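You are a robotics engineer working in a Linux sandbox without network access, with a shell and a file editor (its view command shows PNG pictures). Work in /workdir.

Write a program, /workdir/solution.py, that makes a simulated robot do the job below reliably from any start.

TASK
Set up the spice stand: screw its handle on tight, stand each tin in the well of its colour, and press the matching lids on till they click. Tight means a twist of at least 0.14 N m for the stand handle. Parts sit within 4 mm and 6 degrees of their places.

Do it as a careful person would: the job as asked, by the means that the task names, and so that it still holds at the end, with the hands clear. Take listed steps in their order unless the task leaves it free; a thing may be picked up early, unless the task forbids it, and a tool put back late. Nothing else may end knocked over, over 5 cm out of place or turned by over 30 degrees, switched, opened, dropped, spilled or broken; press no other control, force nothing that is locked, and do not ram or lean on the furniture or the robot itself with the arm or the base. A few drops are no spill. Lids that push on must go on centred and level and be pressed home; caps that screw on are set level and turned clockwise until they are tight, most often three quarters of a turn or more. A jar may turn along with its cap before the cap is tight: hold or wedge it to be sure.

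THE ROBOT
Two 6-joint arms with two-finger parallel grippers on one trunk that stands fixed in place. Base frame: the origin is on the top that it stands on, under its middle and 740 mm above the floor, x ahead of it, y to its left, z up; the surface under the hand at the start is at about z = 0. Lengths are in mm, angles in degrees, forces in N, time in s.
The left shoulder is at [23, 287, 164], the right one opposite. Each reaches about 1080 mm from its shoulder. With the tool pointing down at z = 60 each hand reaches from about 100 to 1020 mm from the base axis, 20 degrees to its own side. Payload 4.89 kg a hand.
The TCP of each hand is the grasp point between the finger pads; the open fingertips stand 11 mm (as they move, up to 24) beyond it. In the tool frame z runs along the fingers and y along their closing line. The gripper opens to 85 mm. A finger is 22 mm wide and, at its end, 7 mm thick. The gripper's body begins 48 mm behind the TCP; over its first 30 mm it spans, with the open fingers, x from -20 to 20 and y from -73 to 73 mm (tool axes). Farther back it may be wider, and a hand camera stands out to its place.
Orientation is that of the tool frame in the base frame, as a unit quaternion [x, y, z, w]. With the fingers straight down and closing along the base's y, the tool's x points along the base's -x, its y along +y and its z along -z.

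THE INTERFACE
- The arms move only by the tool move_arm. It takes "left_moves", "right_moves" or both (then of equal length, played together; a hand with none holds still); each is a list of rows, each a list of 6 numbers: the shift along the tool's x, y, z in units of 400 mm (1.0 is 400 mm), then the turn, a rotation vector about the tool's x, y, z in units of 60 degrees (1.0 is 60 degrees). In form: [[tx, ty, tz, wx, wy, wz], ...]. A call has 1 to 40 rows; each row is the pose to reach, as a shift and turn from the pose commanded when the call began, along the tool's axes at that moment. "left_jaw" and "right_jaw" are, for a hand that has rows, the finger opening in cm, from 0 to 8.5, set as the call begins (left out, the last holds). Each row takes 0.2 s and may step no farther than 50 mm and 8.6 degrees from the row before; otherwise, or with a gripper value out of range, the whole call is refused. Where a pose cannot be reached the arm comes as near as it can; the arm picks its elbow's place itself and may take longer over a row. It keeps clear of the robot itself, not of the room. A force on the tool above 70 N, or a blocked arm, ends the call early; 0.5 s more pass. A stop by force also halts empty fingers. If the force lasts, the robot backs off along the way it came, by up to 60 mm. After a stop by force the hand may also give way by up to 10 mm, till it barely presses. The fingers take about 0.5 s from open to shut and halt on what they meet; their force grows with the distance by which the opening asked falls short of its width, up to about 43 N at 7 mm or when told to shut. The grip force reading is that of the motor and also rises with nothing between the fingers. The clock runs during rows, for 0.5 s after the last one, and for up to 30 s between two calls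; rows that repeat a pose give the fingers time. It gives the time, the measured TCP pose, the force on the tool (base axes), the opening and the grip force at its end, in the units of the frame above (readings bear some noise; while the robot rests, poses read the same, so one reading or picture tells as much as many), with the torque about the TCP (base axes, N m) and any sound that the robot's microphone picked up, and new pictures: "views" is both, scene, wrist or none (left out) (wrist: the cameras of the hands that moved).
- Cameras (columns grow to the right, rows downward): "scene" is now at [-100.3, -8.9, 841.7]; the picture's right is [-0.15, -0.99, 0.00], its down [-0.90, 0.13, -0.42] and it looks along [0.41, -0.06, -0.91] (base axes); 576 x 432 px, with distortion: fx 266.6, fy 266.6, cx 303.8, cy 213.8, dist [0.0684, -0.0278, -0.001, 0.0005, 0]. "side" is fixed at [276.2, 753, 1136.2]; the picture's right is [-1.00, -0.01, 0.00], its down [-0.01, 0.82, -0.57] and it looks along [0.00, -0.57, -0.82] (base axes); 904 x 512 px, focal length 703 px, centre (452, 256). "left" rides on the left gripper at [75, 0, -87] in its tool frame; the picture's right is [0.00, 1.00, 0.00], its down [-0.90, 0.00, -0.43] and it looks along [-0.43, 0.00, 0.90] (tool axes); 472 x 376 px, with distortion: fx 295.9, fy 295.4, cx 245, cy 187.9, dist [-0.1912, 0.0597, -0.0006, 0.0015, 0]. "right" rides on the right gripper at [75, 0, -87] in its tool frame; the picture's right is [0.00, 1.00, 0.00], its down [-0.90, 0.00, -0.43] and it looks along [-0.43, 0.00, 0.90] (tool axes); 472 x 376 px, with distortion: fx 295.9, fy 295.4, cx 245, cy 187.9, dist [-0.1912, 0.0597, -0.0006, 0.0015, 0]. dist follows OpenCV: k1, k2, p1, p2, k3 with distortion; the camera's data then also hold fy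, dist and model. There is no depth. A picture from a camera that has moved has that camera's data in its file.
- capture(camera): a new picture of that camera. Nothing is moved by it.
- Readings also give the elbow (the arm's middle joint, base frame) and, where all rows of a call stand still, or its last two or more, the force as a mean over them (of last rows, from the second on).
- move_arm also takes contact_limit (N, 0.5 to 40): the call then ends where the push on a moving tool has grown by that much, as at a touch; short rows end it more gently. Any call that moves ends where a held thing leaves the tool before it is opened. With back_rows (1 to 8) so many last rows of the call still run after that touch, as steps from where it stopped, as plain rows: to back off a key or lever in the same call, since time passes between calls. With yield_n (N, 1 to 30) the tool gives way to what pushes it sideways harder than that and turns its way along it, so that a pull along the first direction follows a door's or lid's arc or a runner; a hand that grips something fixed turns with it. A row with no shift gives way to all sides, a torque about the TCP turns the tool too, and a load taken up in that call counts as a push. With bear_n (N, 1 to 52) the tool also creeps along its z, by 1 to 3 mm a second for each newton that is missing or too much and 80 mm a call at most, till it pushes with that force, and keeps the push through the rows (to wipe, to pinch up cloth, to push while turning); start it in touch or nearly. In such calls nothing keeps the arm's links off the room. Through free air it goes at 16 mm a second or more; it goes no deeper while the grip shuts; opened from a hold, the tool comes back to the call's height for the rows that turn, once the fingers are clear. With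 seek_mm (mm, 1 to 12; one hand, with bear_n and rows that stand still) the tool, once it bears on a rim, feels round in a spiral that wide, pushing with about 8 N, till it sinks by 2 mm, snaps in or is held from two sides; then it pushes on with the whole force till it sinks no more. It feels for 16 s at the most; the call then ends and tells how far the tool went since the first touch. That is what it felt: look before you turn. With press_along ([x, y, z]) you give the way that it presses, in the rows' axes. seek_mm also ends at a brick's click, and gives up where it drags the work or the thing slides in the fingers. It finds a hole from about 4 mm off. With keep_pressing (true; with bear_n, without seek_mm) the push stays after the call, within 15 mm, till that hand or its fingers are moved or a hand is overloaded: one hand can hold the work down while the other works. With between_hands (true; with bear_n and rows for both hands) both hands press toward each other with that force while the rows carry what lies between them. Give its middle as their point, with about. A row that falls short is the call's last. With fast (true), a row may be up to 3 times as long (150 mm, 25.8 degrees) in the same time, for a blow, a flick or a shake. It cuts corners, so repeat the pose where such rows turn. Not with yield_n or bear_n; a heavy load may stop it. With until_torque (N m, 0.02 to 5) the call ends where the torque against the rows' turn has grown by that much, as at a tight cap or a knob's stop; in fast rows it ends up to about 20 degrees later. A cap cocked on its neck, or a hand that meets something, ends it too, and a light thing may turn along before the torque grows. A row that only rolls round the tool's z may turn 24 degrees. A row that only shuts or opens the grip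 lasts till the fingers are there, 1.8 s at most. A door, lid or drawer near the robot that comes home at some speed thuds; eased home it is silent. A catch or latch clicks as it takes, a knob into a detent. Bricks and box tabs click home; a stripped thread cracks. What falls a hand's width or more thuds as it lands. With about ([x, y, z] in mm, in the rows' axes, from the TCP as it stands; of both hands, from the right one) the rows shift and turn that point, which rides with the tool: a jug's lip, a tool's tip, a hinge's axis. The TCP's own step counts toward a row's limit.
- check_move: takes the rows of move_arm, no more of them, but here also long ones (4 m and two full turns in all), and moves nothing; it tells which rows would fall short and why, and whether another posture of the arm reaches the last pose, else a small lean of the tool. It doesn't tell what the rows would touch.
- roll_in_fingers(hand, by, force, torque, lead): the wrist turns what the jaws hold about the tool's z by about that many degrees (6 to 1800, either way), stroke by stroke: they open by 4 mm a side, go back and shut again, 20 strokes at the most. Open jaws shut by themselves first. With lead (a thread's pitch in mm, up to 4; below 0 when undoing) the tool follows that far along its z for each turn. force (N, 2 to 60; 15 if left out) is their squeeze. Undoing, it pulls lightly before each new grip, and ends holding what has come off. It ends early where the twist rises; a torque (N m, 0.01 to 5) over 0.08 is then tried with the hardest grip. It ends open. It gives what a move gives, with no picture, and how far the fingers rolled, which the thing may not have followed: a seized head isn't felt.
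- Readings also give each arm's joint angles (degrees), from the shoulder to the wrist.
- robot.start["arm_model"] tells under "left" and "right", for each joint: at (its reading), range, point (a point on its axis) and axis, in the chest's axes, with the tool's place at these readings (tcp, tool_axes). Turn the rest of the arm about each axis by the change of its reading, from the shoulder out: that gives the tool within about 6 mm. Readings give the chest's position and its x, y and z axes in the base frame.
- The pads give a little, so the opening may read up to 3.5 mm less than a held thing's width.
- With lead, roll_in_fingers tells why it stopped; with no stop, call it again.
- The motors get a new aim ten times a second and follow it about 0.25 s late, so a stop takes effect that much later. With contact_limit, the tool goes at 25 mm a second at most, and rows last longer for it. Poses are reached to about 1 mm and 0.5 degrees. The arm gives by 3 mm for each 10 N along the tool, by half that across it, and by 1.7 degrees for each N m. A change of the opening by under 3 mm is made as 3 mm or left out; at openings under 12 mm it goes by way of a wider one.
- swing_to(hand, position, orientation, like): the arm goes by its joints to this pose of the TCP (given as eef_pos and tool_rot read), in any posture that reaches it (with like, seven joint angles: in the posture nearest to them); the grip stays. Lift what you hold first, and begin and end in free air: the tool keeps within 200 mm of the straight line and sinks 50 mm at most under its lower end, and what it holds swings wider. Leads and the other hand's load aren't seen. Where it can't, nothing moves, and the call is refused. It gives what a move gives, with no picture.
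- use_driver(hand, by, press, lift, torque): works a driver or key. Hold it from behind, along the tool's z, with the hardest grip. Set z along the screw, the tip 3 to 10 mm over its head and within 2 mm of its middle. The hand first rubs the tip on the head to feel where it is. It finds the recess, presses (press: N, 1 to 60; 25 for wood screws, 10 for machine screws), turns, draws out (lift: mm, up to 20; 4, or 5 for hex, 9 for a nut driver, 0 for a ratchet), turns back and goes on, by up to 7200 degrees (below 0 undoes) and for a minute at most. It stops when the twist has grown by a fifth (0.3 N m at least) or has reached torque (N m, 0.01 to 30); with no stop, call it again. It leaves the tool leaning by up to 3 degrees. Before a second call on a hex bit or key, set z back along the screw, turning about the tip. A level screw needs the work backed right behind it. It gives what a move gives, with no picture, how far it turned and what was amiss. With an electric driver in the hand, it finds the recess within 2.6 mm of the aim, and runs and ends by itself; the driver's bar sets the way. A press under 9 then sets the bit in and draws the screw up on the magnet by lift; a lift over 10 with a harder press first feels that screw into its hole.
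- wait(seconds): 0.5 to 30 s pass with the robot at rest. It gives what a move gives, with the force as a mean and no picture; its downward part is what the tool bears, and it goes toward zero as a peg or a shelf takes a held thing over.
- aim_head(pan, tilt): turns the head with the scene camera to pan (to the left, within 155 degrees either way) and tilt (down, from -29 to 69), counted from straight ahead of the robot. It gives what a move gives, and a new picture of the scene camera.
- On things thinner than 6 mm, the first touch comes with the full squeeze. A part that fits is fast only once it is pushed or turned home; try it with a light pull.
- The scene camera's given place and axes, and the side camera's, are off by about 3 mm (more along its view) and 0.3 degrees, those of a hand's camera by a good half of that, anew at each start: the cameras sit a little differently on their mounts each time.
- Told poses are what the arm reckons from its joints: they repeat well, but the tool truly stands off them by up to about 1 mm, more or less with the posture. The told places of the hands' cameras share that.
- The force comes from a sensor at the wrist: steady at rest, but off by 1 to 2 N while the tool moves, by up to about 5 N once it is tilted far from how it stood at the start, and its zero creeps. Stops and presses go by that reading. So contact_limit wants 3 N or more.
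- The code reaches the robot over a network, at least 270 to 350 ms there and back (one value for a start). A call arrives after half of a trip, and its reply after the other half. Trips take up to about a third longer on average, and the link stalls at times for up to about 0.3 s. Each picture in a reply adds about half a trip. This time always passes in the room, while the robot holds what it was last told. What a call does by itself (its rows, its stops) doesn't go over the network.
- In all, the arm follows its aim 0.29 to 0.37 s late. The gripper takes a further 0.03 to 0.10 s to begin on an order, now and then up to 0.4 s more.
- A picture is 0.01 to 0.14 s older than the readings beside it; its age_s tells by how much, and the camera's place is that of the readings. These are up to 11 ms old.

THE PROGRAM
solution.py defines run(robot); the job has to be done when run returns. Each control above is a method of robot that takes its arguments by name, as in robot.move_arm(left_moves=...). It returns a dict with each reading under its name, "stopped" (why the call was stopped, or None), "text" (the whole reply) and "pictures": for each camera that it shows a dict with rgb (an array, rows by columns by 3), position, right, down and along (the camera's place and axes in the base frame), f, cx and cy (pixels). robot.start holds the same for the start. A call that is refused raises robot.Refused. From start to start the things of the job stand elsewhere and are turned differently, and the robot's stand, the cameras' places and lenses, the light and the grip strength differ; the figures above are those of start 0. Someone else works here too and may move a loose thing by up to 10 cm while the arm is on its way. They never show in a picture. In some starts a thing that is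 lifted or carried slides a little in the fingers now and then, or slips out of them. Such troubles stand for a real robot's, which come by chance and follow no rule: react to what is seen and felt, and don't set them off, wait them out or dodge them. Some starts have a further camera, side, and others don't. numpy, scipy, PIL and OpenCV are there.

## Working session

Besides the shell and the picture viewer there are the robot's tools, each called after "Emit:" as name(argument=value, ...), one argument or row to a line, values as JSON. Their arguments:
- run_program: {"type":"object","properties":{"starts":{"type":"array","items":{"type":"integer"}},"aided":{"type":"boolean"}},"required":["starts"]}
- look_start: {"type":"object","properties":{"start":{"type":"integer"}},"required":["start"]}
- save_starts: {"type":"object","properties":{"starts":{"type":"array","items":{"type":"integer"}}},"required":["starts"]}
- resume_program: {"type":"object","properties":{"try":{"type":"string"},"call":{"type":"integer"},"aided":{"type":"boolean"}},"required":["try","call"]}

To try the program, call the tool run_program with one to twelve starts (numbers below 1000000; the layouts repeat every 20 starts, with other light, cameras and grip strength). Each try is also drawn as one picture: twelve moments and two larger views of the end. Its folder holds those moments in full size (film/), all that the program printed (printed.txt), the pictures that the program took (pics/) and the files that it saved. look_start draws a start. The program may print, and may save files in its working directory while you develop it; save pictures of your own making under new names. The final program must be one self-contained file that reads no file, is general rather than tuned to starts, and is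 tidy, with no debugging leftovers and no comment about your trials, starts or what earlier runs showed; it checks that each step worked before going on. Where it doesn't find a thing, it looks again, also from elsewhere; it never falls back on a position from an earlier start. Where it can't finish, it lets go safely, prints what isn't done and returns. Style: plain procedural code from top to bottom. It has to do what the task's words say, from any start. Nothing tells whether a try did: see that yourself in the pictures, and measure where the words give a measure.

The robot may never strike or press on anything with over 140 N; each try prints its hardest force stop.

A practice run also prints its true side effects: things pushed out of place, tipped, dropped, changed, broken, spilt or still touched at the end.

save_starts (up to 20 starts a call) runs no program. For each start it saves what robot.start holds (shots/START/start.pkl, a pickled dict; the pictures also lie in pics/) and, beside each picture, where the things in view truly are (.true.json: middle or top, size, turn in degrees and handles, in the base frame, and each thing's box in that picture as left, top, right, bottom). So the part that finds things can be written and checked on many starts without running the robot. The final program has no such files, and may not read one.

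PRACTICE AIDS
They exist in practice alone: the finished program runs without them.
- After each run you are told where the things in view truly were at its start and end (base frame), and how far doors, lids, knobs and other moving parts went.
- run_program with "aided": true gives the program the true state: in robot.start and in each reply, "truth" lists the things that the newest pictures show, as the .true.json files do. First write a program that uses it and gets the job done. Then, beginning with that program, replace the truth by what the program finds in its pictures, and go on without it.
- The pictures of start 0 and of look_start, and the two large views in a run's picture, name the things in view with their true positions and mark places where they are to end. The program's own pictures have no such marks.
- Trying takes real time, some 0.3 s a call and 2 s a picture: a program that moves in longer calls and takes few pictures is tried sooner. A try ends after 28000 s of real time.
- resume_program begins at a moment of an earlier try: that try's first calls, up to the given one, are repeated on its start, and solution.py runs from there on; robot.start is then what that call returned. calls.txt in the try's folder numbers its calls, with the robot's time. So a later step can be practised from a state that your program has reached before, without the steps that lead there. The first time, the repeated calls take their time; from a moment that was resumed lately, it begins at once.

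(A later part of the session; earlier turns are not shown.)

```bash
cd /workdir && cat src/35_find.py
```

```text
# ---------------------------------------------------------------- finding things

def grid(xs, ys):
    x, y = np.meshgrid(xs, ys, indexing='ij')
    return np.stack([x, y, 0 * x], -1).reshape(-1, 3).astype(float)


def softened(views, blur):
    """The views with their edges smeared over about so many mm of the table."""
    return [dict(view, edges=cv2.GaussianBlur(view['edges'] * view['clear'][..., None], (0, 0),
                                              blur * view['focal'][0] / view['pose'][2, 3])) for view in views]


def agreement(thing, views, shifts, step):
    """For each shift of the thing: the length of its lines that edges bear out, and the length in view."""
    borne, seen = np.zeros((2, len(shifts)))
    for view in views:
        points, across, length = lines_of(thing, view, step)
        pixels = project(view, points)
        nx, ny = unit(project(view, points + across) - pixels).T
        if np.abs(shifts).max() < 50:
            pixels = pixels + np.tensordot(shifts, project(view, points + np.eye(3)[:, None]) - pixels, 1)
        else:
            pixels = project(view, points + shifts[:, None])
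        clear = sample(view['clear'], pixels) * length
        edges = sample(view['edges'], pixels)
        borne += dot(clear, edges[..., 0] * (nx * nx - ny * ny) + edges[..., 1] * 2 * nx * ny)
        seen += clear.sum(-1)
    return borne, seen


def support(thing, views):
    """The share of the thing's lines that edges bear out, and the length of line in view."""
    borne, seen = agreement(thing, views, np.zeros((1, 3)), 3)
    return borne[0] / max(seen[0], 1), seen[0]


def sweep_for(thing, views, shifts, yaws, blur):
    """The best of these shifts and turns of a thing that stands flat."""
    soft = softened(views, blur)
    scores = [agreement(dict(thing, yaw=yaw), soft, shifts, 4 * blur)[0] for yaw in yaws]
    best, k = np.unravel_index(np.argmax(scores), np.shape(scores))
    return dict(thing, at=thing['at'] + shifts[k], yaw=yaws[best])


def find_flat(kind, at, views, reach_x, reach_y, yaws):
    """Find the board, the leaflet or the stand within reach of a place."""
    thing = {'kind': kind, 'at': np.array(at, float), 'axis': Z, 'yaw': 0.0}
    thing = sweep_for(thing, views, grid(np.arange(-reach_x, reach_x + 1, 8), np.arange(-reach_y, reach_y + 1, 8)), yaws, 6)
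    near = np.arange(-12, 13, 3)
    thing = sweep_for(thing, views, grid(near, near), thing['yaw'] + np.linspace(-1, 1, 7) * (yaws[1] - yaws[0]), 2.5)
    return fit(thing, views, STANDING)


def rim_points(part):
    ring = heading(np.arange(0, 360, 7.5))
    return apply(pose_of(part), np.vstack([ring * r + Z * h for h, r in OUTLINE[part['kind']]]))


def rest_heights(job, part, shifts):
    """How far the part has to rise at each shift to rest on the table or the board."""
    points = rim_points(part)[::1 if len(shifts) == 1 else 3] + shifts[:, None]
    return (ground(job, points) - points[..., 2]).max(-1)


def ways_to_lie(kind):
    rings = {'tin': ((0, 360, 360), (18, 360, 45), (90, 180, 15)), 'lid': ((0, 360, 360), (20, 360, 45), (90, 180, 15)),
             'handle': ((0, 360, 360), (90, 360, 10))}[kind]
    return [heading(yaw) * np.sin(np.radians(tilt)) + Z * np.cos(np.radians(tilt))
            for tilt, span, step in rings for yaw in range(0, span, step)]


def levelled(job, part):
    """The part standing or lying level on the ground, whichever it is nearer to."""
    upright = abs(part['axis'][2]) > 0.7
    axis = Z * np.sign(part['axis'][2]) if upright else unit(part['axis'] * [1, 1, 0])
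    height = HEIGHT[part['kind']] / 2 if upright else RADIUS[part['kind']] - (part['kind'] == 'handle')
    under = ground(job, middle(part) + 3 * heading(np.arange(0, 360, 90))).max()
    centre = middle(part) * [1, 1, 0] + Z * (under + height)
    return dict(part, at=centre - axis * HEIGHT[part['kind']] / 2, axis=axis)


def leaning(job, part):
    """The part as it would rest partly on the table and partly on the board's edge."""
    if abs(part['axis'][2]) > 0.7:
        gaps = gap_to_board(job['board'], middle(part) + np.array([0 * X, X, Y]))
        tilts = np.radians(np.arange(8, 36, 0.5))
        foot_beyond = gaps[0] - HEIGHT[part['kind']] / 2 * np.sin(tilts)
        tilt = tilts[np.abs(foot_beyond * np.tan(tilts) + RADIUS[part['kind']] * np.sin(tilts) - BOARD_TOP).argmin()]
        axis = np.sign(part['axis'][2]) * (Z * np.cos(tilt) + unit(np.r_[gaps[1:] - gaps[0], 0]) * np.sin(tilt))
        part = dict(part, at=middle(part) - axis * HEIGHT[part['kind']] / 2, axis=axis)
    return dict(part, at=part['at'] + Z * rest_heights(job, part, np.zeros((1, 3))))


def settle(job, part, views):
    """Fit a loose part: as level, as leaning on the board's edge, or, if the pictures clearly show that, any way."""
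    tilted = loose = fit(part, views, LOOSE)
    level = fit(levelled(job, loose), views, STANDING)
    overhang, upright = gap_to_board(job['board'], middle(level)), abs(level['axis'][2]) > 0.7
    choices = [(0, loose), (0.03 if upright and 5 < overhang < RADIUS[part['kind']] - 5 else 0.15, level)]
    if abs(overhang) < 50:
        for _ in range(3):
            tilted = fit(leaning(job, tilted), views, (10, 10, 0.01, 1, 1, 1) if upright else RESTING, (3, 2))
        points = rim_points(tilted)
        over = gap_to_board(job['board'], points) < 1
        if points[:, 2].min() < 3 and (points[over, 2] < BOARD_TOP + 3).any() and gap_to_board(job['board'], middle(tilted)) > -3 - 50 * (not upright):
            choices.append((0.15, tilted))
    return max(choices, key=lambda choice: choice[0] + support(choice[1], views)[0])[1]


def try_part(job, name, spot, views, soft):
    """The pose near this spot in which a part of this name, or of this kind, suits the pictures best."""
    kind = kind_of(name)
    near = np.arange(-12, 13) * 3.0 if kind == 'handle' else np.arange(-7, 8) * 3.0
    shifts, guesses = grid(near, near), []
    for axis in ways_to_lie(kind):
        part = {'kind': kind, 'name': name, 'at': spot - axis * HEIGHT[kind] / 2, 'axis': axis}
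        part['at'] = part['at'] + Z * rest_heights(job, part, shifts[:1] * 0)[0]
        if abs(gap_to_board(job['board'], spot)) < 70 or level_gap(spot, job['stand']['at']) < STAND_RADIUS + 50:
            shifts[:, 2] = rest_heights(job, part, shifts * [1, 1, 0])
        elif 0.5 < axis[2] < 1:
            continue
        borne, seen = agreement(part, soft, shifts, 6)
        score = borne - 0.15 * seen
        guesses.append((score.max(), dict(part, at=part['at'] + shifts[score.argmax()])))
    best = [part for _, part in sorted(guesses, key=lambda guess: -guess[0])[:2]]
    if kind == 'handle':
        best += [reversed_part(part) for part in best if part['axis'][2] < 0.5]
    return max((settle(job, part, views) for part in best), key=lambda part: evidence(part, views))


def unlike(rgb, tint):
    """How far a colour lies from a tint, in units of the usual spread; nothing if it wasn't seen."""
    if rgb is None:
        return 0.0
    light = rgb.mean()
    own = np.log(light + 1e-3), (rgb[0] - rgb[1]) / (light + 0.15), (rgb[1] - rgb[2]) / (light + 0.15)
    return np.linalg.norm((np.array(own) - tint) / TINT_SPREAD)


def likeness(part, views):
    """How well the pictures bear out the part, and the length of its lines in view. The handle's brass foot counts too."""
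    share, seen = support(part, views)
    foot = side_colour(part, views, (2, 3.5, 5)) if part['kind'] == 'handle' else None
    return share if foot is None else share + 0.1 * np.clip(2.6 - unlike(foot, BRASS), -1.2, 1), seen


def evidence(part, views):
    share, seen = likeness(part, views)
    return (share - 0.22) * seen


def on_the_table(job, views, known):
    """The views with the leaflet, the stand and the known parts blanked out."""
    leaflet = np.array([(x, y, z) for x, z in ((0, 0), (LEAFLET_LEAN, LEAFLET_TOP), (LEAFLET_DEPTH, 0)) for y in (-LEAFLET_HALF, LEAFLET_HALF)])
    leaflet = apply(pose_of(job['leaflet']), straight_lines(leaflet[[0, 1, 3, 2, 0, 4, 2, 3, 5, 1]], 30)[0])
    stand = job['stand']['at'] + np.vstack([heading(np.arange(0, 360, 10)) * STAND_RADIUS + Z * z for z in (0, 22)])
    views = [clear_of(view, known) for view in views]
    for view in views:
        cover(view, view['clear'], leaflet, 4)
        cover(view, view['clear'], stand, 3)
    return views


def plan_map(job, views, layer, height):
    """The mean over the views of a layer of their pictures, laid out over the table; also the cells' places."""
    cells = job['board']['at'] + grid(np.arange(-360, 340, CELL), np.arange(-760, 760, CELL)).reshape(700 // CELL, -1, 3)
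    total, count = 0, 0
    for view in views:
        pixels = project(view, cells + height * Z)
        clear = sample(view['clear'], pixels)
        total, count = total + clear * sample(layer(view).astype(np.float32), pixels), count + clear
    return (total / (count + 0.3)).astype(np.float32), cells


def disc(radius):
    return cv2.getStructuringElement(cv2.MORPH_ELLIPSE, (2 * round(radius / CELL) + 1,) * 2)


def greenness(view):
    rgb = cv2.GaussianBlur(view['rgb'], (0, 0), 1) / view['white']
    return rgb[..., 1] > 1.12 * rgb[..., 0]


def find_cloth(job, views):
    """The napkin, as upright rods to keep clear of."""
    green, cells = plan_map(job, views, greenness, 15)
    area = cv2.morphologyEx(((green > 0.35) & (gap_to_board(job['board'], cells) > 0)).astype(np.uint8), cv2.MORPH_CLOSE, disc(16))
    _, labels, stats, _ = cv2.connectedComponentsWithStats(area)
    area = area * (stats[labels, cv2.CC_STAT_AREA] * CELL ** 2 > 6000)
    depth, rods = cv2.distanceTransform(area, cv2.DIST_L2, 5) * CELL, []
    while depth.max() > 6:
        at, radius = cells.reshape(-1, 3)[depth.argmax()], depth.max()
        rods.append(rod(at, at + Z * min(20 + 1.5 * radius, 80), radius + 2))
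        depth[np.linalg.norm(cells - at, axis=-1) < radius + 8] = 0
    return rods


def busyness(view):
    """How much the edges differ from the grain of the surface around them."""
    clear = view['clear'].astype(np.float32)
    grain = cv2.blur(view['edges'] * clear[..., None], (61, 61)) / (cv2.blur(clear, (61, 61))[..., None] + 1e-3)
    return np.linalg.norm(cv2.GaussianBlur(view['edges'], (0, 0), 1.5) - grain, axis=-1) ** 2


def find_parts(job, views):
    """The parts that lie about, apart from the known ones."""
    views = on_the_table(job, views, job['parts'].values())
    bare = [dict(view, clear=view['clear'].copy()) for view in views]
    for view in bare:
        outline = project(view, lines_of(job['board'], view, 20)[0]).clip(-2000, 2000)
        cv2.polylines(view['clear'], [outline.round().astype(np.int32)], True, 0, int(7000 / view['pose'][2, 3] / 2) + 4)
    busy, cells = plan_map(job, bare, busyness, 20)
    if job['clutter']:
        busy[gap_to_rods(cells + 10 * Z, np.array(job['clutter'])) < 14] = 0
    found, misses = [], 0
    while misses < 10:
        level = cv2.filter2D(busy, -1, disc(32) / disc(32).sum())
        spot = cells.reshape(-1, 3)[level.argmax()]
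        if level.max() < 0.025:
            break
        near = sorted(views, key=lambda view: -glimpse(view, spot))[:4]
        near = [view for view in near if glimpse(view, spot) > 0]
        soft = softened(near, 1.8)
        part = max((try_part(job, kind, spot, near, soft) for kind in HEIGHT), key=lambda part: evidence(part, near))
        busy[np.linalg.norm(cells - spot, axis=-1) < 22] = 0
        share, seen = likeness(part, near)
        if share > 0.35 and seen > 110 * min(len(views), 2):
            found.append(part)
            busy[gap_to_rods(cells + middle(part)[2] * Z, np.array(part_rods(part))) < 20] = 0
            views = [clear_of(view, [part]) for view in views]
        else:
            misses += 1
    return found


def find_on_stand(job, name, views):
    """Look for a part that has fallen onto the stand. Returns whether it is there."""
    kind, near = kind_of(name), np.arange(-105, 106, 42)
    views = [clear_of(view, [part for part in job['parts'].values() if part['kind'] == kind]) for view in views]
    soft, found = softened(views, 1.8), []
    for spot in job['stand']['at'] * [1, 1, 0] + grid(near, near):
        part = try_part(job, name, spot, views, soft)
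        share, seen = likeness(part, views)
        sunk = rest_heights(job, part, np.zeros((1, 3)))[0]
        if share > 0.45 and seen > 150 * len(views) and -5 < sunk < 16 and has_colour(part, views):
            found.append(part)
    if found:
        job['parts'][name] = right_way_round(max(found, key=lambda part: evidence(part, views)), views)
    return bool(found)


def glimpse(view, spot):
    """How well the view shows the surroundings of a spot."""
    points = spot + 20 * Z + np.vstack([heading(np.arange(0, 360, 30)) * r for r in (10, 35)])
    return sample(view['clear'], project(view, points)[None]).mean() / np.linalg.norm(spot - view['pose'][:3, 3])


def board_white(job, view):
    """The board's colour in this view, to judge other colours by."""
    points = apply(pose_of(job['board']), grid(np.arange(-140, 141, 14), np.arange(-340, 341, 14)) + BOARD_TOP * Z)
    pixels = project(view, points)[None]
    colours = sample(view['rgb'], pixels)[sample(view['clear'], pixels) > 0]
    colours = colours[(colours.min(-1) > 0.7 * colours.max(-1)) & (colours.max(-1) > 90)]
    return np.median(colours, 0) if len(colours) > 20 else job['white'][view['hand']]


def unhidden(job, views, part):
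    """The views with the known parts blanked out that are nearer to the camera than this one."""
    others = [other for other in job['parts'].values() if np.linalg.norm(middle(other) - middle(part)) > 12]
    return [clear_of(view, [other for other in others if np.linalg.norm(middle(other) - view['pose'][:3, 3])
                            < np.linalg.norm(middle(part) - view['pose'][:3, 3])]) for view in views]


def colour_costs(part, views):
    """For each colour, how unlike it a tin or a lid looks."""
    face = face_colour(top_of(part), part['axis'], views)
    if part['kind'] == 'lid':
        seen = [face, face_colour(part['at'], -part['axis'], views), side_colour(part, views, (3, 6, 9))]
        paint = next((rgb for rgb in seen if rgb is not None), None)
        return np.array([unlike(paint, PAINT[colour]) for colour in COLOURS])
    band = side_colour(part, views, (19, 23, 27, 31, 35))
    weight = 1.0 if band is None else 0.4 * (part['axis'][2] > 0.7)
    return np.array([unlike(band, PAINT[colour]) + weight * unlike(face, SPICE[colour]) for colour in COLOURS]) / (weight + (band is not None))


def has_colour(part, views):
    if part['kind'] == 'handle':
        return True
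    costs = colour_costs(part, views)
    return costs[COLOURS.index(colour_of(part['name']))] < costs.min() + 2


def lid_right_way_round(part, view):
    """The lid with its open side toward the camera if a shaded corner shows inside it, with its top if it looks flat."""
    eye = view['pose'][:3, 3] - middle(part)
    facing = part if part['axis'] @ eye > 0 else reversed_part(part)
    ring, pose = heading(np.arange(0, 360, 6)), pose_of(facing)
    far = ring[ring @ unit(eye @ pose[:3, :3] * [1, 1, 0]) < -0.5]
    floor_and_wall = [(2.5, 14), (2.5, 16), (2.5, 18), (2.5, 20), (2.5, 22), (4.5, 22.4), (6.5, 22.4)]
    pixels = project(view, apply(pose, [far * r + Z * h for h, r in floor_and_wall]))
    light = np.log(sample(view['rgb'], pixels).max(-1) + 20)[:, sample(view['clear'], pixels).all(0)]
    if light.shape[1] < 8 or not 17 < angle(eye, facing['axis']) < 62 or np.linalg.norm(eye) > 260:
        return part
    light = np.median(light - light.mean(0), 1)
    shade = np.abs(np.diff(light, 2)).sum() + 2 * (np.linspace(light[0], light[-1], len(light)) - light).max()
    return reversed_part(facing) if shade > 0.24 else facing if shade < 0.1 else part


def right_way_round(part, views):
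    """The part with its top at the right end: a tin's shows spice rather than steel."""
    if part['kind'] != 'tin':
        return lid_right_way_round(part, views[-1]) if part['kind'] == 'lid' else part
    spicy = []
    for at, normal in ((top_of(part), part['axis']), (part['at'], -part['axis'])):
        face = face_colour(at, normal, views)
        spicy.append(min(unlike(face, tint) for tint in STEEL) - unlike(face, SPICE[colour_of(part['name'])]))
    return reversed_part(part) if spicy[1] - spicy[0] > (1.2 if part['axis'][2] > 0.7 else 0.3) else part


def name_parts(job, views, found, names):
    """Enter the found parts under those of the names that suit them best."""
    costs = np.full((len(found), len(names)), 99.0)
    for k, part in enumerate(found):
        mine = unhidden(job, views, part)
        colours = colour_costs(part, mine) if part['kind'] != 'handle' else None
        for j, name in enumerate(names):
            if kind_of(name) == part['kind']:
                costs[k, j] = 0 if colours is None else colours[COLOURS.index(colour_of(name))]
                costs[k, j] += 8 * max(0.5 - likeness(part, mine)[0], 0) + (name in job['parts'])
    for k, j in zip(*linear_sum_assignment(np.minimum(costs, 4.5))):
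        if costs[k, j] < 4.5:
            job['parts'][names[j]] = right_way_round(dict(found[k], name=names[j]), views)


def take_stock(job, views):
    """Forget the loose parts that are no longer where they were, and look for those that are missing."""
    unsure = []
    for name in NAMES:
        part = job['parts'].get(name)
        if name in job['placed'] or name == job['held']:
            continue
        if part is not None:
            mine = unhidden(job, views, part)
            share, seen = likeness(part, mine)
            if seen > 120 and share < 0.33:
                job['parts'][name] = settle(job, part, mine)
                if likeness(job['parts'][name], mine)[0] < 0.3:
                    del job['parts'][name]
        if name not in job['parts'] or seen < 120:
            unsure.append(name)
    if any(name not in job['parts'] for name in unsure):
        name_parts(job, views, find_parts(job, views), unsure)


def find_stand(job, views, near, reach):
    """The stand, turned so that its wells have the colours that are seen."""
    stand = find_flat('stand', near, views, reach, reach, np.arange(0, 60, 12.0))
    floors = [face_colour(well(stand, colour), Z, views) for colour in COLOURS]
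    costs = [sum(unlike(floors[(k + turns) % 6], PAINT[colour]) for k, colour in enumerate(COLOURS)) for turns in range(6)]
    return dict(stand, yaw=stand['yaw'] - 60 * int(np.argmin(costs)))


def follow_stand(job, stand):
    """Note the stand's new place; what is on it has gone with it."""
    motion = pose_of(stand) @ np.linalg.inv(pose_of(job['stand']))
    job['stand'] = stand
    for name in job['placed']:
        job['parts'][name] = moved(motion, job['parts'][name])


def in_hand(view, part):
    """The pose of a held part, which may have slid or swivelled between the pads."""
    tool, near = view['tool'], np.arange(-15, 15.1, 1.5)
    shifts = grid(near, near)[:, [0, 2, 1]] @ tool[:3, :3].T
    pads = tool @ shift(Z * (fingertip(view['opening']) - 8))
    soft = [dict(view, edges=cv2.GaussianBlur(view['edges'], (0, 0), 1.5))]
    guesses = []
    for swivel in range(-28, 29, 4):
        guess = moved(pads @ turn(Y, swivel) @ np.linalg.inv(pads), part)
        borne, seen = agreement(guess, soft, shifts, 3)
        score = (borne - 0.1 * seen).reshape(len(near), 3, -1)
        for band in range(3):
            best = shifts.reshape(len(near), 3, -1, 3)[:, band].reshape(-1, 3)[score[:, band].argmax()]
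            guesses.append((score[:, band].max(), dict(guess, at=guess['at'] + best)))
    guesses = sorted(guesses, key=lambda guess: -guess[0])[:12]
    choices = [fit(guess, [view], (4, 0.7, 4, 0.3, 4, 0.3), (3, 2, 2), tool) for _, guess in guesses]
    choices.append(fit(part, [view], (2, 1, 0.5, 0.15, 0.2, 0.2), axes=tool))
    worth = [support(choice, [view])[0] - 0.002 * angle(choice['axis'], part['axis']) for choice in choices]
    worth[-1] += 0.06
    return choices[int(np.argmax(worth))]
```

```bash
cd /workdir && cat src/40_plan.py src/90_debug.py
```

```text
# ---------------------------------------------------------------- choosing poses

def ranked(job, hands, stages, cost, skip=()):
    """Candidates, best first, as (hand, where the other arm waits, number). Each stage is (poses, opening)."""
    found = []
    for rank, hand in enumerate(hands):
        roll = np.abs(joints_for(hand, stages[0][0]) - joints_for(hand, tool_pose(job, hand)))[:, 5]
        away = [not is_at(job, OTHER[hand], parking_pose(OTHER[hand], spot)) for spot in range(len(PARKING[hand]))]
        for spot in np.argsort(away, kind='stable'):
            room = np.full(len(cost), 15.0)
            for poses, opening in stages:
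                alive = np.flatnonzero(room > 0)
                room[alive] = np.minimum(room[alive], clearance(job, hand, poses[alive], opening, skip, parking_pose(OTHER[hand], spot)))
            score = room - cost - np.nan_to_num(roll) - 5 * rank - away[spot] * (1 + (spot > 0))
            found += [(score[k], hand, spot, k) for k in np.flatnonzero(room > 0)]
            if room.max() >= 15:
                break
        if found and max(found)[0] > 10:
            break
    return [entry[1:] for entry in sorted(found, reverse=True)]


def hands_for(at):
    return ('left', 'right') if at[1] > 0 else ('right', 'left')


def park(job, hand, spot=0):
    return travel(job, hand, parking_pose(hand, spot))


def make_way(job, hand, spot):
    """Send the other arm to its waiting place; this hand steps back first if it is in the way."""
    return park(job, OTHER[hand], spot) or (park(job, hand) and park(job, OTHER[hand], spot))


def go_to_best(job, choices, poses, opening=None):
    """Go to the pose of the best choice that can be got to. Returns its hand and number, or None."""
    loaded = job['held']
    for hand, spot, k in choices[:6]:
        if make_way(job, hand, spot) and travel(job, hand, poses[k], opening):
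            return hand, k
        if loaded and not holds(job, hand):
            break
    return None


def grips_for(part):
    """The grips to try on a part as it lies, the handiest first, as (slant from its axis, height, reach past that)."""
    kind, rise = part['kind'], part['axis'][2]
    slants = (60, 67, 75, 90, 105) if abs(rise) < 0.7 else (60, 45, 30, 15)
    return [(0, *GRIP_ON_TOP[kind])] * bool(rise > 0.7) + [(slant, *place) for slant in slants for place in GRIPS_ASKEW[kind]]


def grip_width(kind, grip):
    return 2 * np.interp(grip[1], *OUTLINE[kind].T)


def grasps(part, grip):
    """Tool poses that hold the part in this grip, with the camera toward the part's top."""
    slant, height, beyond = grip
    tool = shift(Z * height) @ turn(Y, 180 + slant) @ shift(Z * (beyond - fingertip(grip_width(part['kind'], grip))))
    return frame(part['at'], part['axis']) @ turn(Z, np.arange(0, 360, 10.0)) @ tool


def plan_grasp(job, part, grip, hands, near=None):
    """The grasps of a part, the jaws' opening for them, and the choices among them; near is a pose to keep to."""
    poses = grasps(part if part['axis'][2] > -0.7 else reversed_part(part), grip)
    cost = 25 * np.abs(poses[:, 2, 1]) + 99 * (poses[:, 2, 2] > -0.4)
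    if near is not None:
        cost += np.linalg.norm(difference(near, poses)[1], axis=1) / 5
    width = grip_width(part['kind'], grip)
    stacked = [name for name, other in job['parts'].items() if level_gap(middle(other), middle(part)) < 6]
    for opening in (width + 18, width + 10):
        stages = [(poses, opening), (poses, width), (poses @ shift(-25 * Z), opening), (poses @ shift(-75 * Z), opening)]
        choices = [choice for choice in ranked(job, hands, stages, cost, stacked) if cost[choice[2]] < 99]
        if choices:
            break
    return poses, opening, choices


def grip_for(job, name, failed=()):
    """The handiest grip in which the part can be taken, or None."""
    part = job['parts'][name]
    return next((grip for grip in grips_for(part) if grip not in failed and plan_grasp(job, part, grip, hands_for(part['at']))[2]), None)


def room_at(job, spots, skip=None):
    """How far each spot on the ground is from the nearest thing."""
    things = fixed_rods(job) + stand_rods(job) + [r for name, part in job['parts'].items() if name != skip for r in part_rods(part)]
    things += [rod(SHOULDER * [1, side, 0], SHOULDER * [1, side, 1], 170) for side in SIDE.values()]
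    return np.minimum(gap_to_rods(spots + 15 * Z, np.array(things)), gap_to_leaflet(job['leaflet'], spots))


def free_spots(job, size, near):
    """Level places with room for something of this radius, the handiest first."""
    spots = grid(np.arange(150, 600, 25), np.arange(-575, 576, 25))
    spots[:, 2] = ground(job, spots)
    room, edge = room_at(job, spots) - size, gap_to_board(job['board'], spots)
    cost = np.linalg.norm(spots - near, axis=1) / 12 - np.minimum(room, 80) / 2.5 + 12 * (edge > 0)
    good = np.flatnonzero((room > 22) & (np.abs(edge) > size + 6) & (in_plan(job['board'], spots)[:, 0] < 250))
    return spots[good[np.argsort(cost[good])]]


def placings(load, at, lying=False):
    """Tool poses that put the held part at this place, upright or lying, turned every way."""
    tool = np.linalg.inv(frame(load['at'], load['axis']))
    if lying:
        tools = shift([-HEIGHT[load['kind']] / 2, 0, RADIUS[load['kind']]]) @ turn(Y, 90) @ turn(Z, [0, 180]) @ tool
        tool = tools[np.argmin(tools[:, 2, 2])]
    return shift(at) @ turn(Z, np.arange(0, 360, 10.0)) @ tool


def plan_set_down(job, hand, lying):
    """Poses and choices for setting the held part down where it can then be taken from its top, or toward it."""
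    load, opening = job['load'][hand], opening_of(job, hand)
    size = np.hypot(RADIUS[load['kind']], HEIGHT[load['kind']] / 2 * lying)
    for spot in free_spots(job, size, tool_pose(job, hand)[:3, 3])[:40]:
        poses = placings(load, spot, lying)
        stages = [(poses, opening + 16), (shift(25 * Z) @ poses, opening), (poses @ shift(-60 * Z), opening + 16)]
        choices = ranked(job, [hand], stages, np.zeros(len(poses)))
        later = dict(job, load=dict.fromkeys(SIDE))
        for choice in choices[:6 if lying else 1]:
            part = moved(poses[choice[2]], load)
            if plan_grasp(later, part, grips_for(part)[0], hands_for(spot))[2]:
                return poses, [choice] if lying else choices
    return None, []


def camera_pose(at, yaw, pitch):
    """The tool pose that has the camera at this place, leaning from straight down by the pitch."""
    return shift(at) @ turn(Z, yaw) @ turn(Y, 180 + CAMERA_LEAN - pitch) @ shift(-CAMERA_AT)


# ======== development only
import pickle, time, functools
np.set_printoptions(suppress=True)
_run = run
_log = []
_real = {}
_depth = [0]
def _short(n): return n.replace(' spice tin',' tin').replace(' tin lid',' lid').replace('stand handle','handle').replace('spice stand','stand')
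class _Spy:
    def __init__(s, r): s.r = r; s.n = 0; s.t = 0; s.truth = {}; s.Refused = r.Refused; s.start = r.start; s.last = r.start
    def __getattr__(s, k):
        f = getattr(s.r, k)
        def g(**kw):
            s.n += 1
            t2 = time.time()
            try: out = f(**kw); _real.setdefault(k, []).append(time.time() - t2)
            except s.Refused as e: _say('REFUSED', k, e); raise
            s.t = out.get('t', s.t)
            if 't' in out: s.last = out
            for t in out.get('truth', []): s.truth[_short(t['name'])] = t
            if k != 'check_move':
                odd = [l for l in out['text'].split('\n') if not l.startswith(('left_', 'right_', 't:', 'chest', 'head p', 'left joints', 'right joints', 'stops so', 'taken', 'truth', 'strokes')) and l.strip()]
                odd = [l.replace('the force on the tool changed by as much as was asked', 'TOUCH').split('; the commanded')[0] for l in odd]
                h = kw.get('hand') or ('left' if 'left_moves' in kw else 'right')
                if odd and k != 'capture' and not (len(odd) == 1 and ('TOUCH' in odd[0] or 'rolled: 240' in odd[0])): _say('   !', k, odd, out.get(h + '_eef_pos'), 'F', out.get(h + '_wrist_force'), 'Mz', out.get(h + '_moment', [0] * 3)[2], 'w', out.get(h + '_gripper_width'))
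            elif 'would fall short' in out['text']: _say('   ! check', out['text'].split('(row')[-1][:70])
            return out
        return g
_spy = None
def _say(*a):
    with open('log.txt', 'a') as f: print(f'[{_spy.n} {_spy.t:.0f}s]', *a, file=f)
def _p(part):
    return f"{middle(part).round(1).tolist()} tilt {angle(part['axis'], Z):.0f}"
def _tr(name):
    t = _spy.truth.get(name); return f"true {t['centre']} {t['tilt']}" if t else ''
def _wrap(fname, after=None):
    f = globals()[fname]
    def g(*a, **k):
        _depth[0] += 1
        try: out = f(*a, **k)
        finally: _depth[0] -= 1
        if after: after(out, *a, **k)
        return out
    globals()[fname] = g
_seen = [None]
def _once(o): new = _seen[0] != o; _seen[0] = o; return new
def _snap(job): return pickle.loads(pickle.dumps({k: v for k, v in job.items() if k not in ('robot', 'now')} | {'now': {k: v for k, v in job['now'].items() if k.startswith(('left', 'right'))}}))
_view_of = view_of
def view_of(job, hand, picture):
    v = _view_of(job, hand, picture); v['n'] = _spy.n
    _log.append({'n': _spy.n, 'hand': hand, 'job': _snap(job), 'truth': dict(_spy.truth)}); return v
def _state(job, tag):
    pickle.dump({'n': _spy.n, 'job': _snap(job)}, open(f'state_{_spy.n}.pk', 'wb')); pickle.dump(_log, open('log.pk', 'wb'))
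_wrap('survey', lambda o, job: (_say('survey', o, {h: np.r_[difference(np.eye(4), m)].round(1).tolist() for h, m in job['mount'].items()}, 'stand', job['stand']['at'].round(1), round(job['stand']['yaw']), 'missing', [n for n in NAMES if n not in job['parts']]), _state(job, 's')))
_wrap('search', lambda o, job, name, near: _say('SEARCH', name, o, _p(job['parts'][name]) if o else '', _tr(name)))
_wrap('examine', lambda o, job, name, views: _say('examine', name, o, (_p(job['parts'][name]), round(float(likeness(job['parts'][name], unhidden(job, views, job['parts'][name]))[0]), 2)) if o else 'GONE', _tr(name)))
_wrap('pick', lambda o, job, name, grip: _say('pick', name, grip[0], o or 'FAILED', job['width'], grip[1] if grip[0] else ''))
_wrap('draw_clear', lambda o, job, name: _say('DRAW CLEAR', name, _p(job['parts'][name]) if name in job['parts'] else 'GONE', _tr(name)))
_wrap('in_hand', lambda o, view, part: (np.linalg.norm(middle(o) - middle(part)) > 1.5 or angle(o['axis'], part['axis']) > 1.5 or support(o, [view])[0] < 0.45) and _say('in hand', (view['tool'][:3, :3].T @ (middle(o) - middle(part))).round(1), f"swivel {angle(o['axis'], part['axis']):.1f}", round(float(support(o, [view])[0]), 2), _p(o)))
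_wrap('set_down', lambda o, job, hand: _say('set down', tool_pose(job, hand)[:3, 3].round()))
_wrap('measure_seat', lambda o, job, name, views: o or _say('SEAT NOT SEEN'))
_wrap('make_room', lambda o, job, name: _say('MAKE ROOM', name))
_wrap('find_on_stand', lambda o, job, name, views: _say('ON STAND', name, o, _p(job['parts'][name]) if o else '', _tr(name)))
_wrap('press_home', lambda o, *a: o or _say('NO CLICK'))
_wrap('feel_round', lambda o, *a: _say('felt round'))
_wrap('short_of_seat', lambda o, job, hand, name: o < 13 and _once(o) and _say('short' if o < 4.5 else 'CAUGHT', round(o, 1), 'off', (tool_pose(job, hand)[:3, :3].T @ (moved(tool_pose(job, hand), job['load'][hand])['at'] - seat_of(job, name)))[:2].round(1), 'F', job['now'][hand + '_wrist_force']))
_wrap('twist_on', lambda o, job, hand: _say('twist', o))
_wrap('in_place', lambda o, job, name, views: _say('in place', name, o, _p(job['parts'][name]), round(float(support(job['parts'][name], unhidden(job, views, job['parts'][name]))[0]), 2), _tr(name)))
_wrap('put_on', lambda o, job, hand, name: (_say('== put_on', name, o or 'FAILED'), _state(job, name)))
_wrap('route', lambda o, job, hand, goal, *a: o is None and _say('NO ROUTE', hand, tool_pose(job, hand)[:3, 3].round(), goal[:3, 3].round()))
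_wrap('find_stand', lambda o, job, views, *a: _say('find stand', o['at'].round(), round(o['yaw']), round(float(support(o, views)[0]), 2)))
_wrap('name_parts', lambda o, job, views, found, names: _say('NAMING', len(found), len(names), 'missing', [n for n in NAMES if n not in job['parts'] and n != job['held']]))
def run(robot):
    global _spy
    _spy = _Spy(robot); t0 = time.process_time(); t1 = time.time()
    try: (globals().get('_experiment') or _run)(_spy)
    except Exception:
        import traceback; _say('CRASH', traceback.format_exc()[-900:]); print('CRASH')
    finally:
        pickle.dump(_log, open('log.pk', 'wb')); _say('cpu', round(time.process_time() - t0), 'real', round(time.time() - t1), {k: (len(v), round(sum(v))) for k, v in _real.items()})
```

```bash
cd /workdir && cat src/50_work.py
```

```text
# ---------------------------------------------------------------- looking about

def look(job, hand):
    view = view_of(job, hand, job['robot'].capture(camera=hand)['pictures'][hand])
    view['white'] = job['white'][hand] = board_white(job, view)
    return view


def look_past_load(job, hand):
    """A view with whatever the hand holds measured afresh and blanked out."""
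    view = look(job, hand)
    if not holds(job, hand):
        return view
    tool = tool_pose(job, hand)
    part = in_hand(view, moved(tool, job['load'][hand]))
    job['load'][hand] = moved(np.linalg.inv(tool), part)
    return clear_of(view, [part])


def look_down_on(job, hands, spot, height):
    """A view of a spot from above, or None if no hand can get there."""
    poses = []
    for pitch in (0, 20, 35):
        for yaw in range(-180, 180, 30):
            poses.append(camera_pose(spot + height * Z - height * np.tan(np.radians(pitch)) * heading(yaw) * 0.6, yaw, pitch))
    poses = np.array(poses)
    arrived = go_to_best(job, ranked(job, hands, [(poses, 85)], np.repeat([0.0, 1, 3], 12)), poses)
    return arrived and look_past_load(job, arrived[0])


def survey(job):
    """Find the board, the leaflet and the stand, calibrate both cameras, and find the parts. Returns whether that worked."""
    for hand in SIDE:
        start = tool_pose(job, hand)
        slide(job, hand, shift([min(410 - start[0, 3], 0), 0, 300 - start[2, 3]]) @ start)
    views = []
    for offset in ((0, 0, 0), (-50, 60, -30)):
        for hand, side in SIDE.items():
            make_way(job, hand, 0)
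            for x, y, z, pitch in OVERVIEWS:
                if travel(job, hand, camera_pose(np.add((x, y, z), offset) * (1, side, 1), 0, pitch)):
                    views.append(look(job, hand))
        board = find_flat('board', (340, 0, 0), views, 96, 160, np.arange(-8, 9, 2.0))
        for view in views:
            view['white'] = board_white(dict(job, board=board), view)
        stand = find_stand(job, views, board['at'] + BOARD_TOP * Z, 136)
        if min(support(board, views)[0], support(stand, views)[0]) > 0.4:
            break
    else:
        return False
    job.update(board=board, stand=stand)
    job['leaflet'] = dict(find_flat('leaflet', board['at'] + 188 * X, views, 16, 160, np.arange(-9, 10, 3.0)), half=LEAFLET_HALF)
    for hand in ('right', 'left'):
        close = [view for view in views if view['hand'] == hand][-1:]
        make_way(job, hand, 0)
        for yaw in (-90, 0, 90):
            if travel(job, hand, shift(stand['at'] + 155 * Z) @ turn(Z, yaw) @ turn(Y, 180) @ shift(10 * X)):
                close.append(look(job, hand))
        job['stand'] = calibrate(job, hand, close)
    for view in views:
        view['pose'] = view['told'] @ job['mount'][view['hand']]
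    job['board'] = fit(board, views, STANDING)
    job['clutter'] = find_cloth(job, on_the_table(job, views, []))
    take_stock(job, views)
    return True


def search(job, name, near):
    """Look for a part: round about a place first, then on the stand, then all over the table. Returns whether it was found."""
    stand = job['stand']['at']
    spots = sorted(grid((180, 400, 560), np.arange(-560, 561, 225)) + stand * Y, key=lambda spot: level_gap(spot, near))
    for spot in [near * [1, 1, 0], stand] + spots:
        places = [(spot, 330), (spot - 70 * np.sign(spot[1]) * Y, 300)][:1 if any(spot is other for other in spots) else 2]
        views = [view for view in (look_down_on(job, hands_for(spot), *place) for place in places) if view]
        if views:
            check_stand(job, views)
            take_stock(job, views)
        if name in job['parts'] or (views and level_gap(spot, stand) < STAND_RADIUS + 50 and find_on_stand(job, name, views)):
            return True
    return False


def check_stand(job, views):
    """Measure the stand again if it is in view; find it anew if it has moved. Returns whether it was seen."""
    bare = [clear_of(view, job['parts'].values()) for view in views]
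    stand = fit(job['stand'], bare, (3, 3, 0.01, 0.001, 0.001, 3))
    share, seen = support(stand, bare)
    if share < 0.3 and seen > 300:
        stand = find_stand(job, views, job['stand']['at'], 120)
        share, seen = support(stand, views)
    if share < (0.3 if seen > 300 else 0.5) or seen < 120:
        return False
    follow_stand(job, stand)
    return True


def examine(job, name, views):
    """Measure a loose part from close by. If the last view doesn't show it, it is forgotten. Returns whether it was there."""
    known = job['parts'].pop(name)
    mine = unhidden(job, views, known)
    last = mine[-1:]
    afresh = try_part(job, name, middle(known) * [1, 1, 0], last, softened(last, 1.8))
    if known['kind'] != 'handle' and afresh['axis'] @ known['axis'] < 0:
        afresh = reversed_part(afresh)
    part = max((settle(job, known, last), afresh), key=lambda part: evidence(part, last))
    share, seen = likeness(part, last)
    if share < 0.35 or seen < 60 or not has_colour(part, last):
        return False
    if len(views) > 1 and np.linalg.norm(middle(part) - middle(known)) < 4:
        part = max((settle(job, guess, mine) for guess in (known, part)), key=lambda part: evidence(part, mine))
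    job['parts'][name] = right_way_round(part, last)
    return True


# ---------------------------------------------------------------- taking and setting down

def holds(job, hand):
    """Whether the hand still holds its part; if that has slipped out, note where."""
    if job['load'][hand] is not None and opening_of(job, hand) < job['width'] - 4:
        job['last'][job['held']] = middle(moved(tool_pose(job, hand), job['load'][hand]))
        job['load'][hand], job['held'] = None, None
    return job['load'][hand] is not None


def let_go(job, hand, spare):
    """Open the jaws on the held part and note where it stands."""
    if holds(job, hand):
        part = job['parts'][job['held']] = moved(tool_pose(job, hand), job['load'][hand])
        job['last'][job['held']] = middle(part)
        job['load'][hand], job['held'] = None, None
        set_jaw(job, hand, job['width'] + spare)


def back_off(job, hand, distance):
    slide(job, hand, tool_pose(job, hand) @ shift(-distance * Z))


def pick(job, name, grip):
    """Take a part in this grip, measuring it twice on the way down, and lift it. Returns the hand that holds it, or None."""
    hands, near = hands_for(job['parts'][name]['at']), None
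    for _ in range(4):
        poses, opening, choices = plan_grasp(job, job['parts'][name], grip, hands, near)
        arrived = go_to_best(job, choices, poses @ shift(-75 * Z), opening)
        if not arrived:
            return None
        hand, near, views = arrived[0], poses[arrived[1]], []
        for height in (38, 0):
            views.append(look(job, hand))
            before = job['parts'][name]
            examine(job, name, views)
            take_stock(job, views[-1:])
            part = job['parts'].get(name)
            same = part is not None and angle(part['axis'], before['axis']) < 45
            poses, opening, choices = plan_grasp(job, part, grip, [hand], near) if same else (None, 0, [])
            if not choices or not alike(near, poses[choices[0][2]], 12, 25):
                break
            near = poses[choices[0][2]]
            if height == 0:
                return take(job, hand, name, near, opening, grip_width(kind_of(name), grip))
            way_in = [*line(tool_pose(job, hand), near @ shift(-65 * Z)), near @ shift(-height * Z)]
            if move(job, hand, way_in, opening):
                break
        if len(views) > 1:
            back_off(job, hand, 40)
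        if not same:
            return None
    return None


def take(job, hand, name, grasp, opening, width):
    """Go down round the part, shut the jaws and lift it. Returns the hand if it holds the part."""
    slide(job, hand, grasp @ shift(-34 * Z), opening=opening)
    slide(job, hand, grasp, 5, contact_limit=5)
    if alike(tool_pose(job, hand), grasp, 3.5, 4):
        set_jaw(job, hand, 0)
        if abs(opening_of(job, hand) - width) < 3.5:
            load = moved(np.linalg.inv(tool_pose(job, hand)), job['parts'].pop(name))
            axis = unit(load['axis'] * [1, 0, 1])
            load.update(at=middle(load) * [1, 0, 1] - axis * HEIGHT[load['kind']] / 2, axis=axis)
            load.pop('sunk', None)
            job['load'][hand], job['held'], job['width'] = load, name, opening_of(job, hand)
            slide(job, hand, shift(30 * Z) @ tool_pose(job, hand))
            if not holds(job, hand):
                return None
            look_past_load(job, hand)
            return hand
        set_jaw(job, hand, opening)
    back_off(job, hand, 60)
    return None


def carried_to(job, hand, at):
    """The pose, nearest to the present one, in which the held part stands upright at this place."""
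    tool = tool_pose(job, hand)
    part = moved(tool, job['load'][hand])
    return shift(at) @ turn(unit(np.cross(part['axis'], Z)), angle(part['axis'], Z)) @ shift(-part['at']) @ tool


def set_down(job, hand):
    """Set the held part down on a free spot: upright if the hand can do that, else lying."""
    for lying in (False, True, False):
        poses, choices = plan_set_down(job, hand, lying) if holds(job, hand) else (None, [])
        arrived = go_to_best(job, choices, shift(25 * Z) @ poses) if choices else None
        if arrived and holds(job, hand):
            goal = poses[arrived[1]]
            spot = moved(goal, job['load'][hand])['at']
            look_past_load(job, hand)
            if not lying:
                goal = carried_to(job, hand, spot)
                slide(job, hand, shift(20 * Z) @ goal)
            if not slide(job, hand, shift(6 * Z) @ goal, 5, contact_limit=4):
                slide(job, hand, shift(-6 * Z) @ goal, 1, contact_limit=3)
            break
    else:
        if holds(job, hand):
            slide(job, hand, shift(-tool_pose(job, hand)[2, 3] * Z) @ tool_pose(job, hand), 3, contact_limit=4)
    if holds(job, hand):
        let_go(job, hand, 14)
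        back_off(job, hand, 60)


def draw_clear(job, name):
    """Draw a part that the fingers can't get round toward free room, with the shut fingertips on top of it."""
    part, ways = job['parts'][name], heading(np.arange(0, 360, 30))
    spots = middle(part) * [1, 1, 0] + 30 * ways
    spots[:, 2] = ground(job, spots)
    way = ways[np.argmax(room_at(job, spots, name) - 60 * (spots[:, 2] > ground(job, middle(part)) + 1))]
    top = middle(part) * [1, 1, 0] + rim_points(part)[:, 2].max() * Z - 7 * way
    leans = np.array([(yaw, roll, pitch) for yaw in (0, 180) for roll in (0, -20, 20, -35, 35) for pitch in (0, -12, 12)], float)
    poses = (shift(top) @ turn(Z, np.degrees(np.arctan2(way[1], way[0])) + leans[:, 0]) @ turn(X, leans[:, 1])
             @ turn(Y, 180 + leans[:, 2]) @ shift(-fingertip(0) * Z))
    stages = [(shift(offset) @ poses, 0) for offset in (0 * Z, 34 * way, 34 * way + 40 * Z, 40 * Z)]
    arrived = go_to_best(job, ranked(job, hands_for(top), stages, np.abs(leans[:, 1:]) @ (0.1, 0.5), [name]), stages[-1][0], 0)
    if not arrived:
        return
    hand, pose = arrived[0], poses[arrived[1]]
    if examine(job, name, [look(job, hand)]) and level_gap(middle(job['parts'][name]), middle(part)) < 8:
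        pose = shift((middle(job['parts'][name]) - middle(part)) * [1, 1, 0]) @ pose
        slide(job, hand, shift(6 * Z) @ pose)
        if slide(job, hand, shift(-12 * Z) @ pose, 1, contact_limit=3):
            slide(job, hand, shift(34 * way) @ tool_pose(job, hand), 3, bear_n=3)
        slide(job, hand, shift(70 * Z) @ tool_pose(job, hand))
        set_jaw(job, hand, 85)
        job['parts'][name] = moved(shift(22 * way), part)
        examine(job, name, [look(job, hand)])


def make_room(job, name):
    """Free a part that no grip fits: let the fingers nearer to the soft napkin, move a neighbour away, or draw the part clear."""
    part = job['parts'][name]
    squashed = [r - np.array([0, 0, 8, 0, 0, 0, 0, 12, 0]) for r in job['clutter'] if r[7] > 12]
    if job['clutter'] and grip_for(dict(job, clutter=squashed), name):
        job['clutter'] = squashed
        return
    gaps = {other: level_gap(middle(part), middle(job['parts'][other])) for other in job['parts'].keys() - job['placed'] - {name}}
    for other in sorted(gaps, key=gaps.get):
        without = dict(job, parts={key: value for key, value in job['parts'].items() if key != other})
        grip = gaps[other] < 120 and grip_for(without, name) and grip_for(job, other)
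        if grip:
            hand = pick(job, other, grip)
            if hand:
                set_down(job, hand)
            return
    draw_clear(job, name)


def fetch(job, name):
    """Get the part into a hand, held from its top; find it and stand it up first if need be. Returns the hand, or None."""
    failures = []
    for _ in range(10):
        if name not in job['parts']:
            failures = []
            if not search(job, name, job['last'].get(name, job['stand']['at'])):
                return None
        job['last'][name] = middle(job['parts'][name])
        grip = grip_for(job, name, [grip for grip in failures if failures.count(grip) > 1]) if len(failures) < 5 else None
        if grip is None:
            make_room(job, name)
            failures = []
            continue
        hand = pick(job, name, grip)
        if hand and grip[0] == 0:
            return hand
        failures = [] if hand else failures + [grip]
        if hand:
            set_down(job, hand)
    return None


# ---------------------------------------------------------------- putting together

def tin_for(name):
    return name.replace('lid', 'tin')


def seat_of(job, name):
    """Where the part's foot comes to rest: on the well's floor, round its tin, or on the start of the stud's thread."""
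    if name == 'handle':
        return job['stand']['at'] + (STUD_HEIGHT - ENTRY['handle']) * Z
    colour, kind = name.split()
    return well(job['stand'], colour) if kind == 'tin' else top_of(job['parts'][tin_for(name)]) - ENTRY['lid'] * Z


def measure_seat(job, name, views):
    """Measure the stand, and for a lid its tin. Returns whether the seat was seen."""
    stand_seen = check_stand(job, views)
    if kind_of(name) != 'lid':
        return stand_seen
    tin = job['parts'][tin_for(name)]
    mine = unhidden(job, views, tin)
    tin = fit(tin, mine, SEATED)
    share, seen = support(tin, mine)
    if share < 0.35 or seen < 50:
        return False
    job['parts'][tin_for(name)] = tin
    return True


def bring_over(job, hand, name):
    """Carry the part to above its seat and look at both. Returns that view, or None."""
    entry = ENTRY[kind_of(name)]
    for _ in range(4):
        seat, load = seat_of(job, name), job['load'][hand]
        poses = placings(load, seat)
        stages = [(shift(rise * Z) @ poses, job['width'] + 12) for rise in (0, 25, entry + 55)]
        turned = [(poses @ turn(Z, degrees), job['width'] + 12) for degrees in (-45, 45) if name == 'handle']
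        choices = ranked(job, [hand], stages + turned, np.zeros(len(poses)), ['stand', tin_for(name)])
        arrived = go_to_best(job, choices, stages[-1][0])
        if not holds(job, hand) or not arrived:
            return None
        view = look_past_load(job, hand)
        if not measure_seat(job, name, [view]):
            wide = look_down_on(job, [hand], job['stand']['at'], 330)
            if not holds(job, hand) or not wide or not check_stand(job, [wide]):
                return None
        elif np.linalg.norm(seat_of(job, name) - seat) < 5 and angle(load['axis'], job['load'][hand]['axis']) < 5:
            return view
    return None


def short_of_seat(job, hand, name):
    return (moved(tool_pose(job, hand), job['load'][hand])['at'] - seat_of(job, name))[2]


def feel_round(job, hand):
    """Bear lightly on the rim and go round in a small spiral, so that the held part slips in."""
    steps = np.arange(32)
    radii = np.clip(np.minimum((steps - 4) * 0.22, (31 - steps) * 0.7), 0, 2.6)
    move(job, hand, tool_pose(job, hand) @ shift(heading(steps * 50) * radii[:, None]), bear_n=3)


def insert(job, hand, name):
    """Line the part up and lower it gently onto its seat. Returns whether it got there."""
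    entry = ENTRY[kind_of(name)]
    for _ in range(4):
        above = bring_over(job, hand, name)
        if not above:
            return False
        slide(job, hand, carried_to(job, hand, seat_of(job, name) + (entry + 10) * Z))
        if not holds(job, hand):
            return False
        seat = seat_of(job, name)
        if not measure_seat(job, name, [above, look_past_load(job, hand)]) or level_gap(seat, seat_of(job, name)) > 5:
            continue
        goal = carried_to(job, hand, seat_of(job, name))
        slide(job, hand, shift((entry + 2.5) * Z) @ goal)
        if kind_of(name) != 'lid' and holds(job, hand):
            slide(job, hand, shift(-4 * Z) @ goal, 1, contact_limit=3)
        if holds(job, hand) and short_of_seat(job, hand, name) > 4:
            feel_round(job, hand)
        if holds(job, hand) and kind_of(name) != 'tin':
            look_past_load(job, hand)
        if not holds(job, hand):
            return False
        if -3 < short_of_seat(job, hand, name) < 5:
            return True
        slide(job, hand, shift(20 * Z) @ tool_pose(job, hand))
        if not holds(job, hand):
            return False
    return False


def twist_on(job, hand):
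    """The torque, in N m, with which the hand turns its load clockwise."""
    return job['now'][hand + '_moment'][2]


def screw_tight(job, hand):
    """Grip the handle in line with the stud, turn it home and tighten it. Returns whether the twist got high enough."""
    poses = grasps(job['parts']['handle'], grips_for(job['parts']['handle'])[0])
    slide(job, hand, poses[np.linalg.norm(difference(tool_pose(job, hand), poses)[1], axis=1).argmin()], 5)
    for _ in range(8):
        if command(job, 'roll_in_fingers', hand=hand, by=240, force=20, torque=0.2, lead=PITCH):
            break
    set_jaw(job, hand, 0)
    twists = []
    while len(twists) < 2 or (len(twists) < 14 and np.mean(twists[-2:]) < 2 * TIGHT):
        move(job, hand, [tool_pose(job, hand) @ turn(Z, 3)] * 3)
        twists.append(twist_on(job, hand))
    set_jaw(job, hand, job['width'] + 14)
    return len(twists) < 14 or np.median(twists[-7:]) > TIGHT


def press_home(job, hand, lid):
    """Press a lid that sits level on its tin down with the shut fingers. Returns whether it clicked."""
    above = shift(top_of(lid) + (fingertip(0) + 4) * Z)
    above[:3, :3] = tool_pose(job, hand)[:3, :3]
    for force in (32, 40):
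        slide(job, hand, above, opening=0)
        slide(job, hand, shift(-26 * Z) @ above, 1, contact_limit=force)
        clicked = 'snap' in job['heard'] or 'click' in job['heard']
        if clicked:
            break
    slide(job, hand, shift(45 * Z) @ above)
    return clicked


def in_place(job, name, views):
    """Measure a part that was put on the stand. Returns whether it is seen to sit where it belongs."""
    part = job['parts'][name]
    mine = unhidden(dict(job, parts={key: other for key, other in job['parts'].items() if key != tin_for(name)}), views, part)
    level = fit(part, mine, SEATED)
    rivals = [0.33, support(fit(part, mine, LOOSE), mine)[0] - 0.18]
    if part['kind'] == 'lid':
        rivals.append(support(fit(job['parts'][tin_for(name)], mine, SEATED), mine)[0])
    if support(level, mine)[0] < max(rivals) or np.linalg.norm(level['at'] - part['at']) > 4:
        return False
    job['parts'][name] = level
    return True


def put_on(job, hand, name):
    """Fit the held part to the stand. Returns whether it is seen to be in place, and tight or clicked home."""
    job['heard'] = ''
    if not insert(job, hand, name):
        set_down(job, hand)
        return False
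    seat, kind = seat_of(job, name), kind_of(name)
    if kind == 'lid':
        slide(job, hand, shift(2.5 * Z) @ tool_pose(job, hand))
    let_go(job, hand, 14 if kind == 'handle' else 11)
    part = job['parts'][name] = {'kind': kind, 'name': name, 'at': seat + BEAD * Z * (kind == 'lid'), 'axis': Z}
    tight = kind == 'handle' and screw_tight(job, hand)
    if tight:
        part['at'] = seat - THREAD * Z
    if kind == 'tin':
        part['sunk'] = ENTRY['tin']
    job['placed'].add(name)
    for rise in (70, 50):
        slide(job, hand, shift(rise * Z) @ tool_pose(job, hand))
        views = [look(job, hand)]
        check_stand(job, views)
        if in_place(job, name, views):
            return press_home(job, hand, job['parts'][name]) if kind == 'lid' else kind == 'tin' or tight
    if not tight:
        job['placed'].remove(name)
    return False


def next_part(job, done, tries):
    """The first part in the task's order that can still be fitted, or None."""
    return next((name for name in NAMES if name not in job['placed'] and tries.count(name) < 4
                 and (kind_of(name) != 'lid' or tin_for(name) in done)), None)


def assemble(job):
    """Fit the parts in the task's order, giving each a few tries. Returns the names of those that are done."""
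    done, tries = [], []
    while name := next_part(job, done, tries):
        hand = fetch(job, name)
        tries += [name] * (1 if hand else 2)
        if hand and put_on(job, hand, name):
            done.append(name)
    return done


def run(robot):
    job = {'robot': robot, 'now': robot.start, 'heard': '', 'parts': {}, 'last': {}, 'placed': set(), 'clutter': [],
           'held': None, 'width': 0.0, 'load': dict.fromkeys(SIDE), 'stand': None,
           'board': {'kind': 'board', 'at': np.array([310.0, 0, 0]), 'axis': Z, 'yaw': 0.0},
           'leaflet': {'at': np.array([470.0, 0, 0]), 'yaw': 0.0, 'half': 400},
           'mount': {hand: np.eye(4) for hand in SIDE}, 'white': {hand: np.full(3, 190.0) for hand in SIDE}}
    done = assemble(job) if survey(job) else []
    for hand in SIDE:
        park(job, hand)
    print('Not done: ' + ', '.join(name for name in NAMES if name not in done) if len(done) < len(NAMES) else 'All done.')
```

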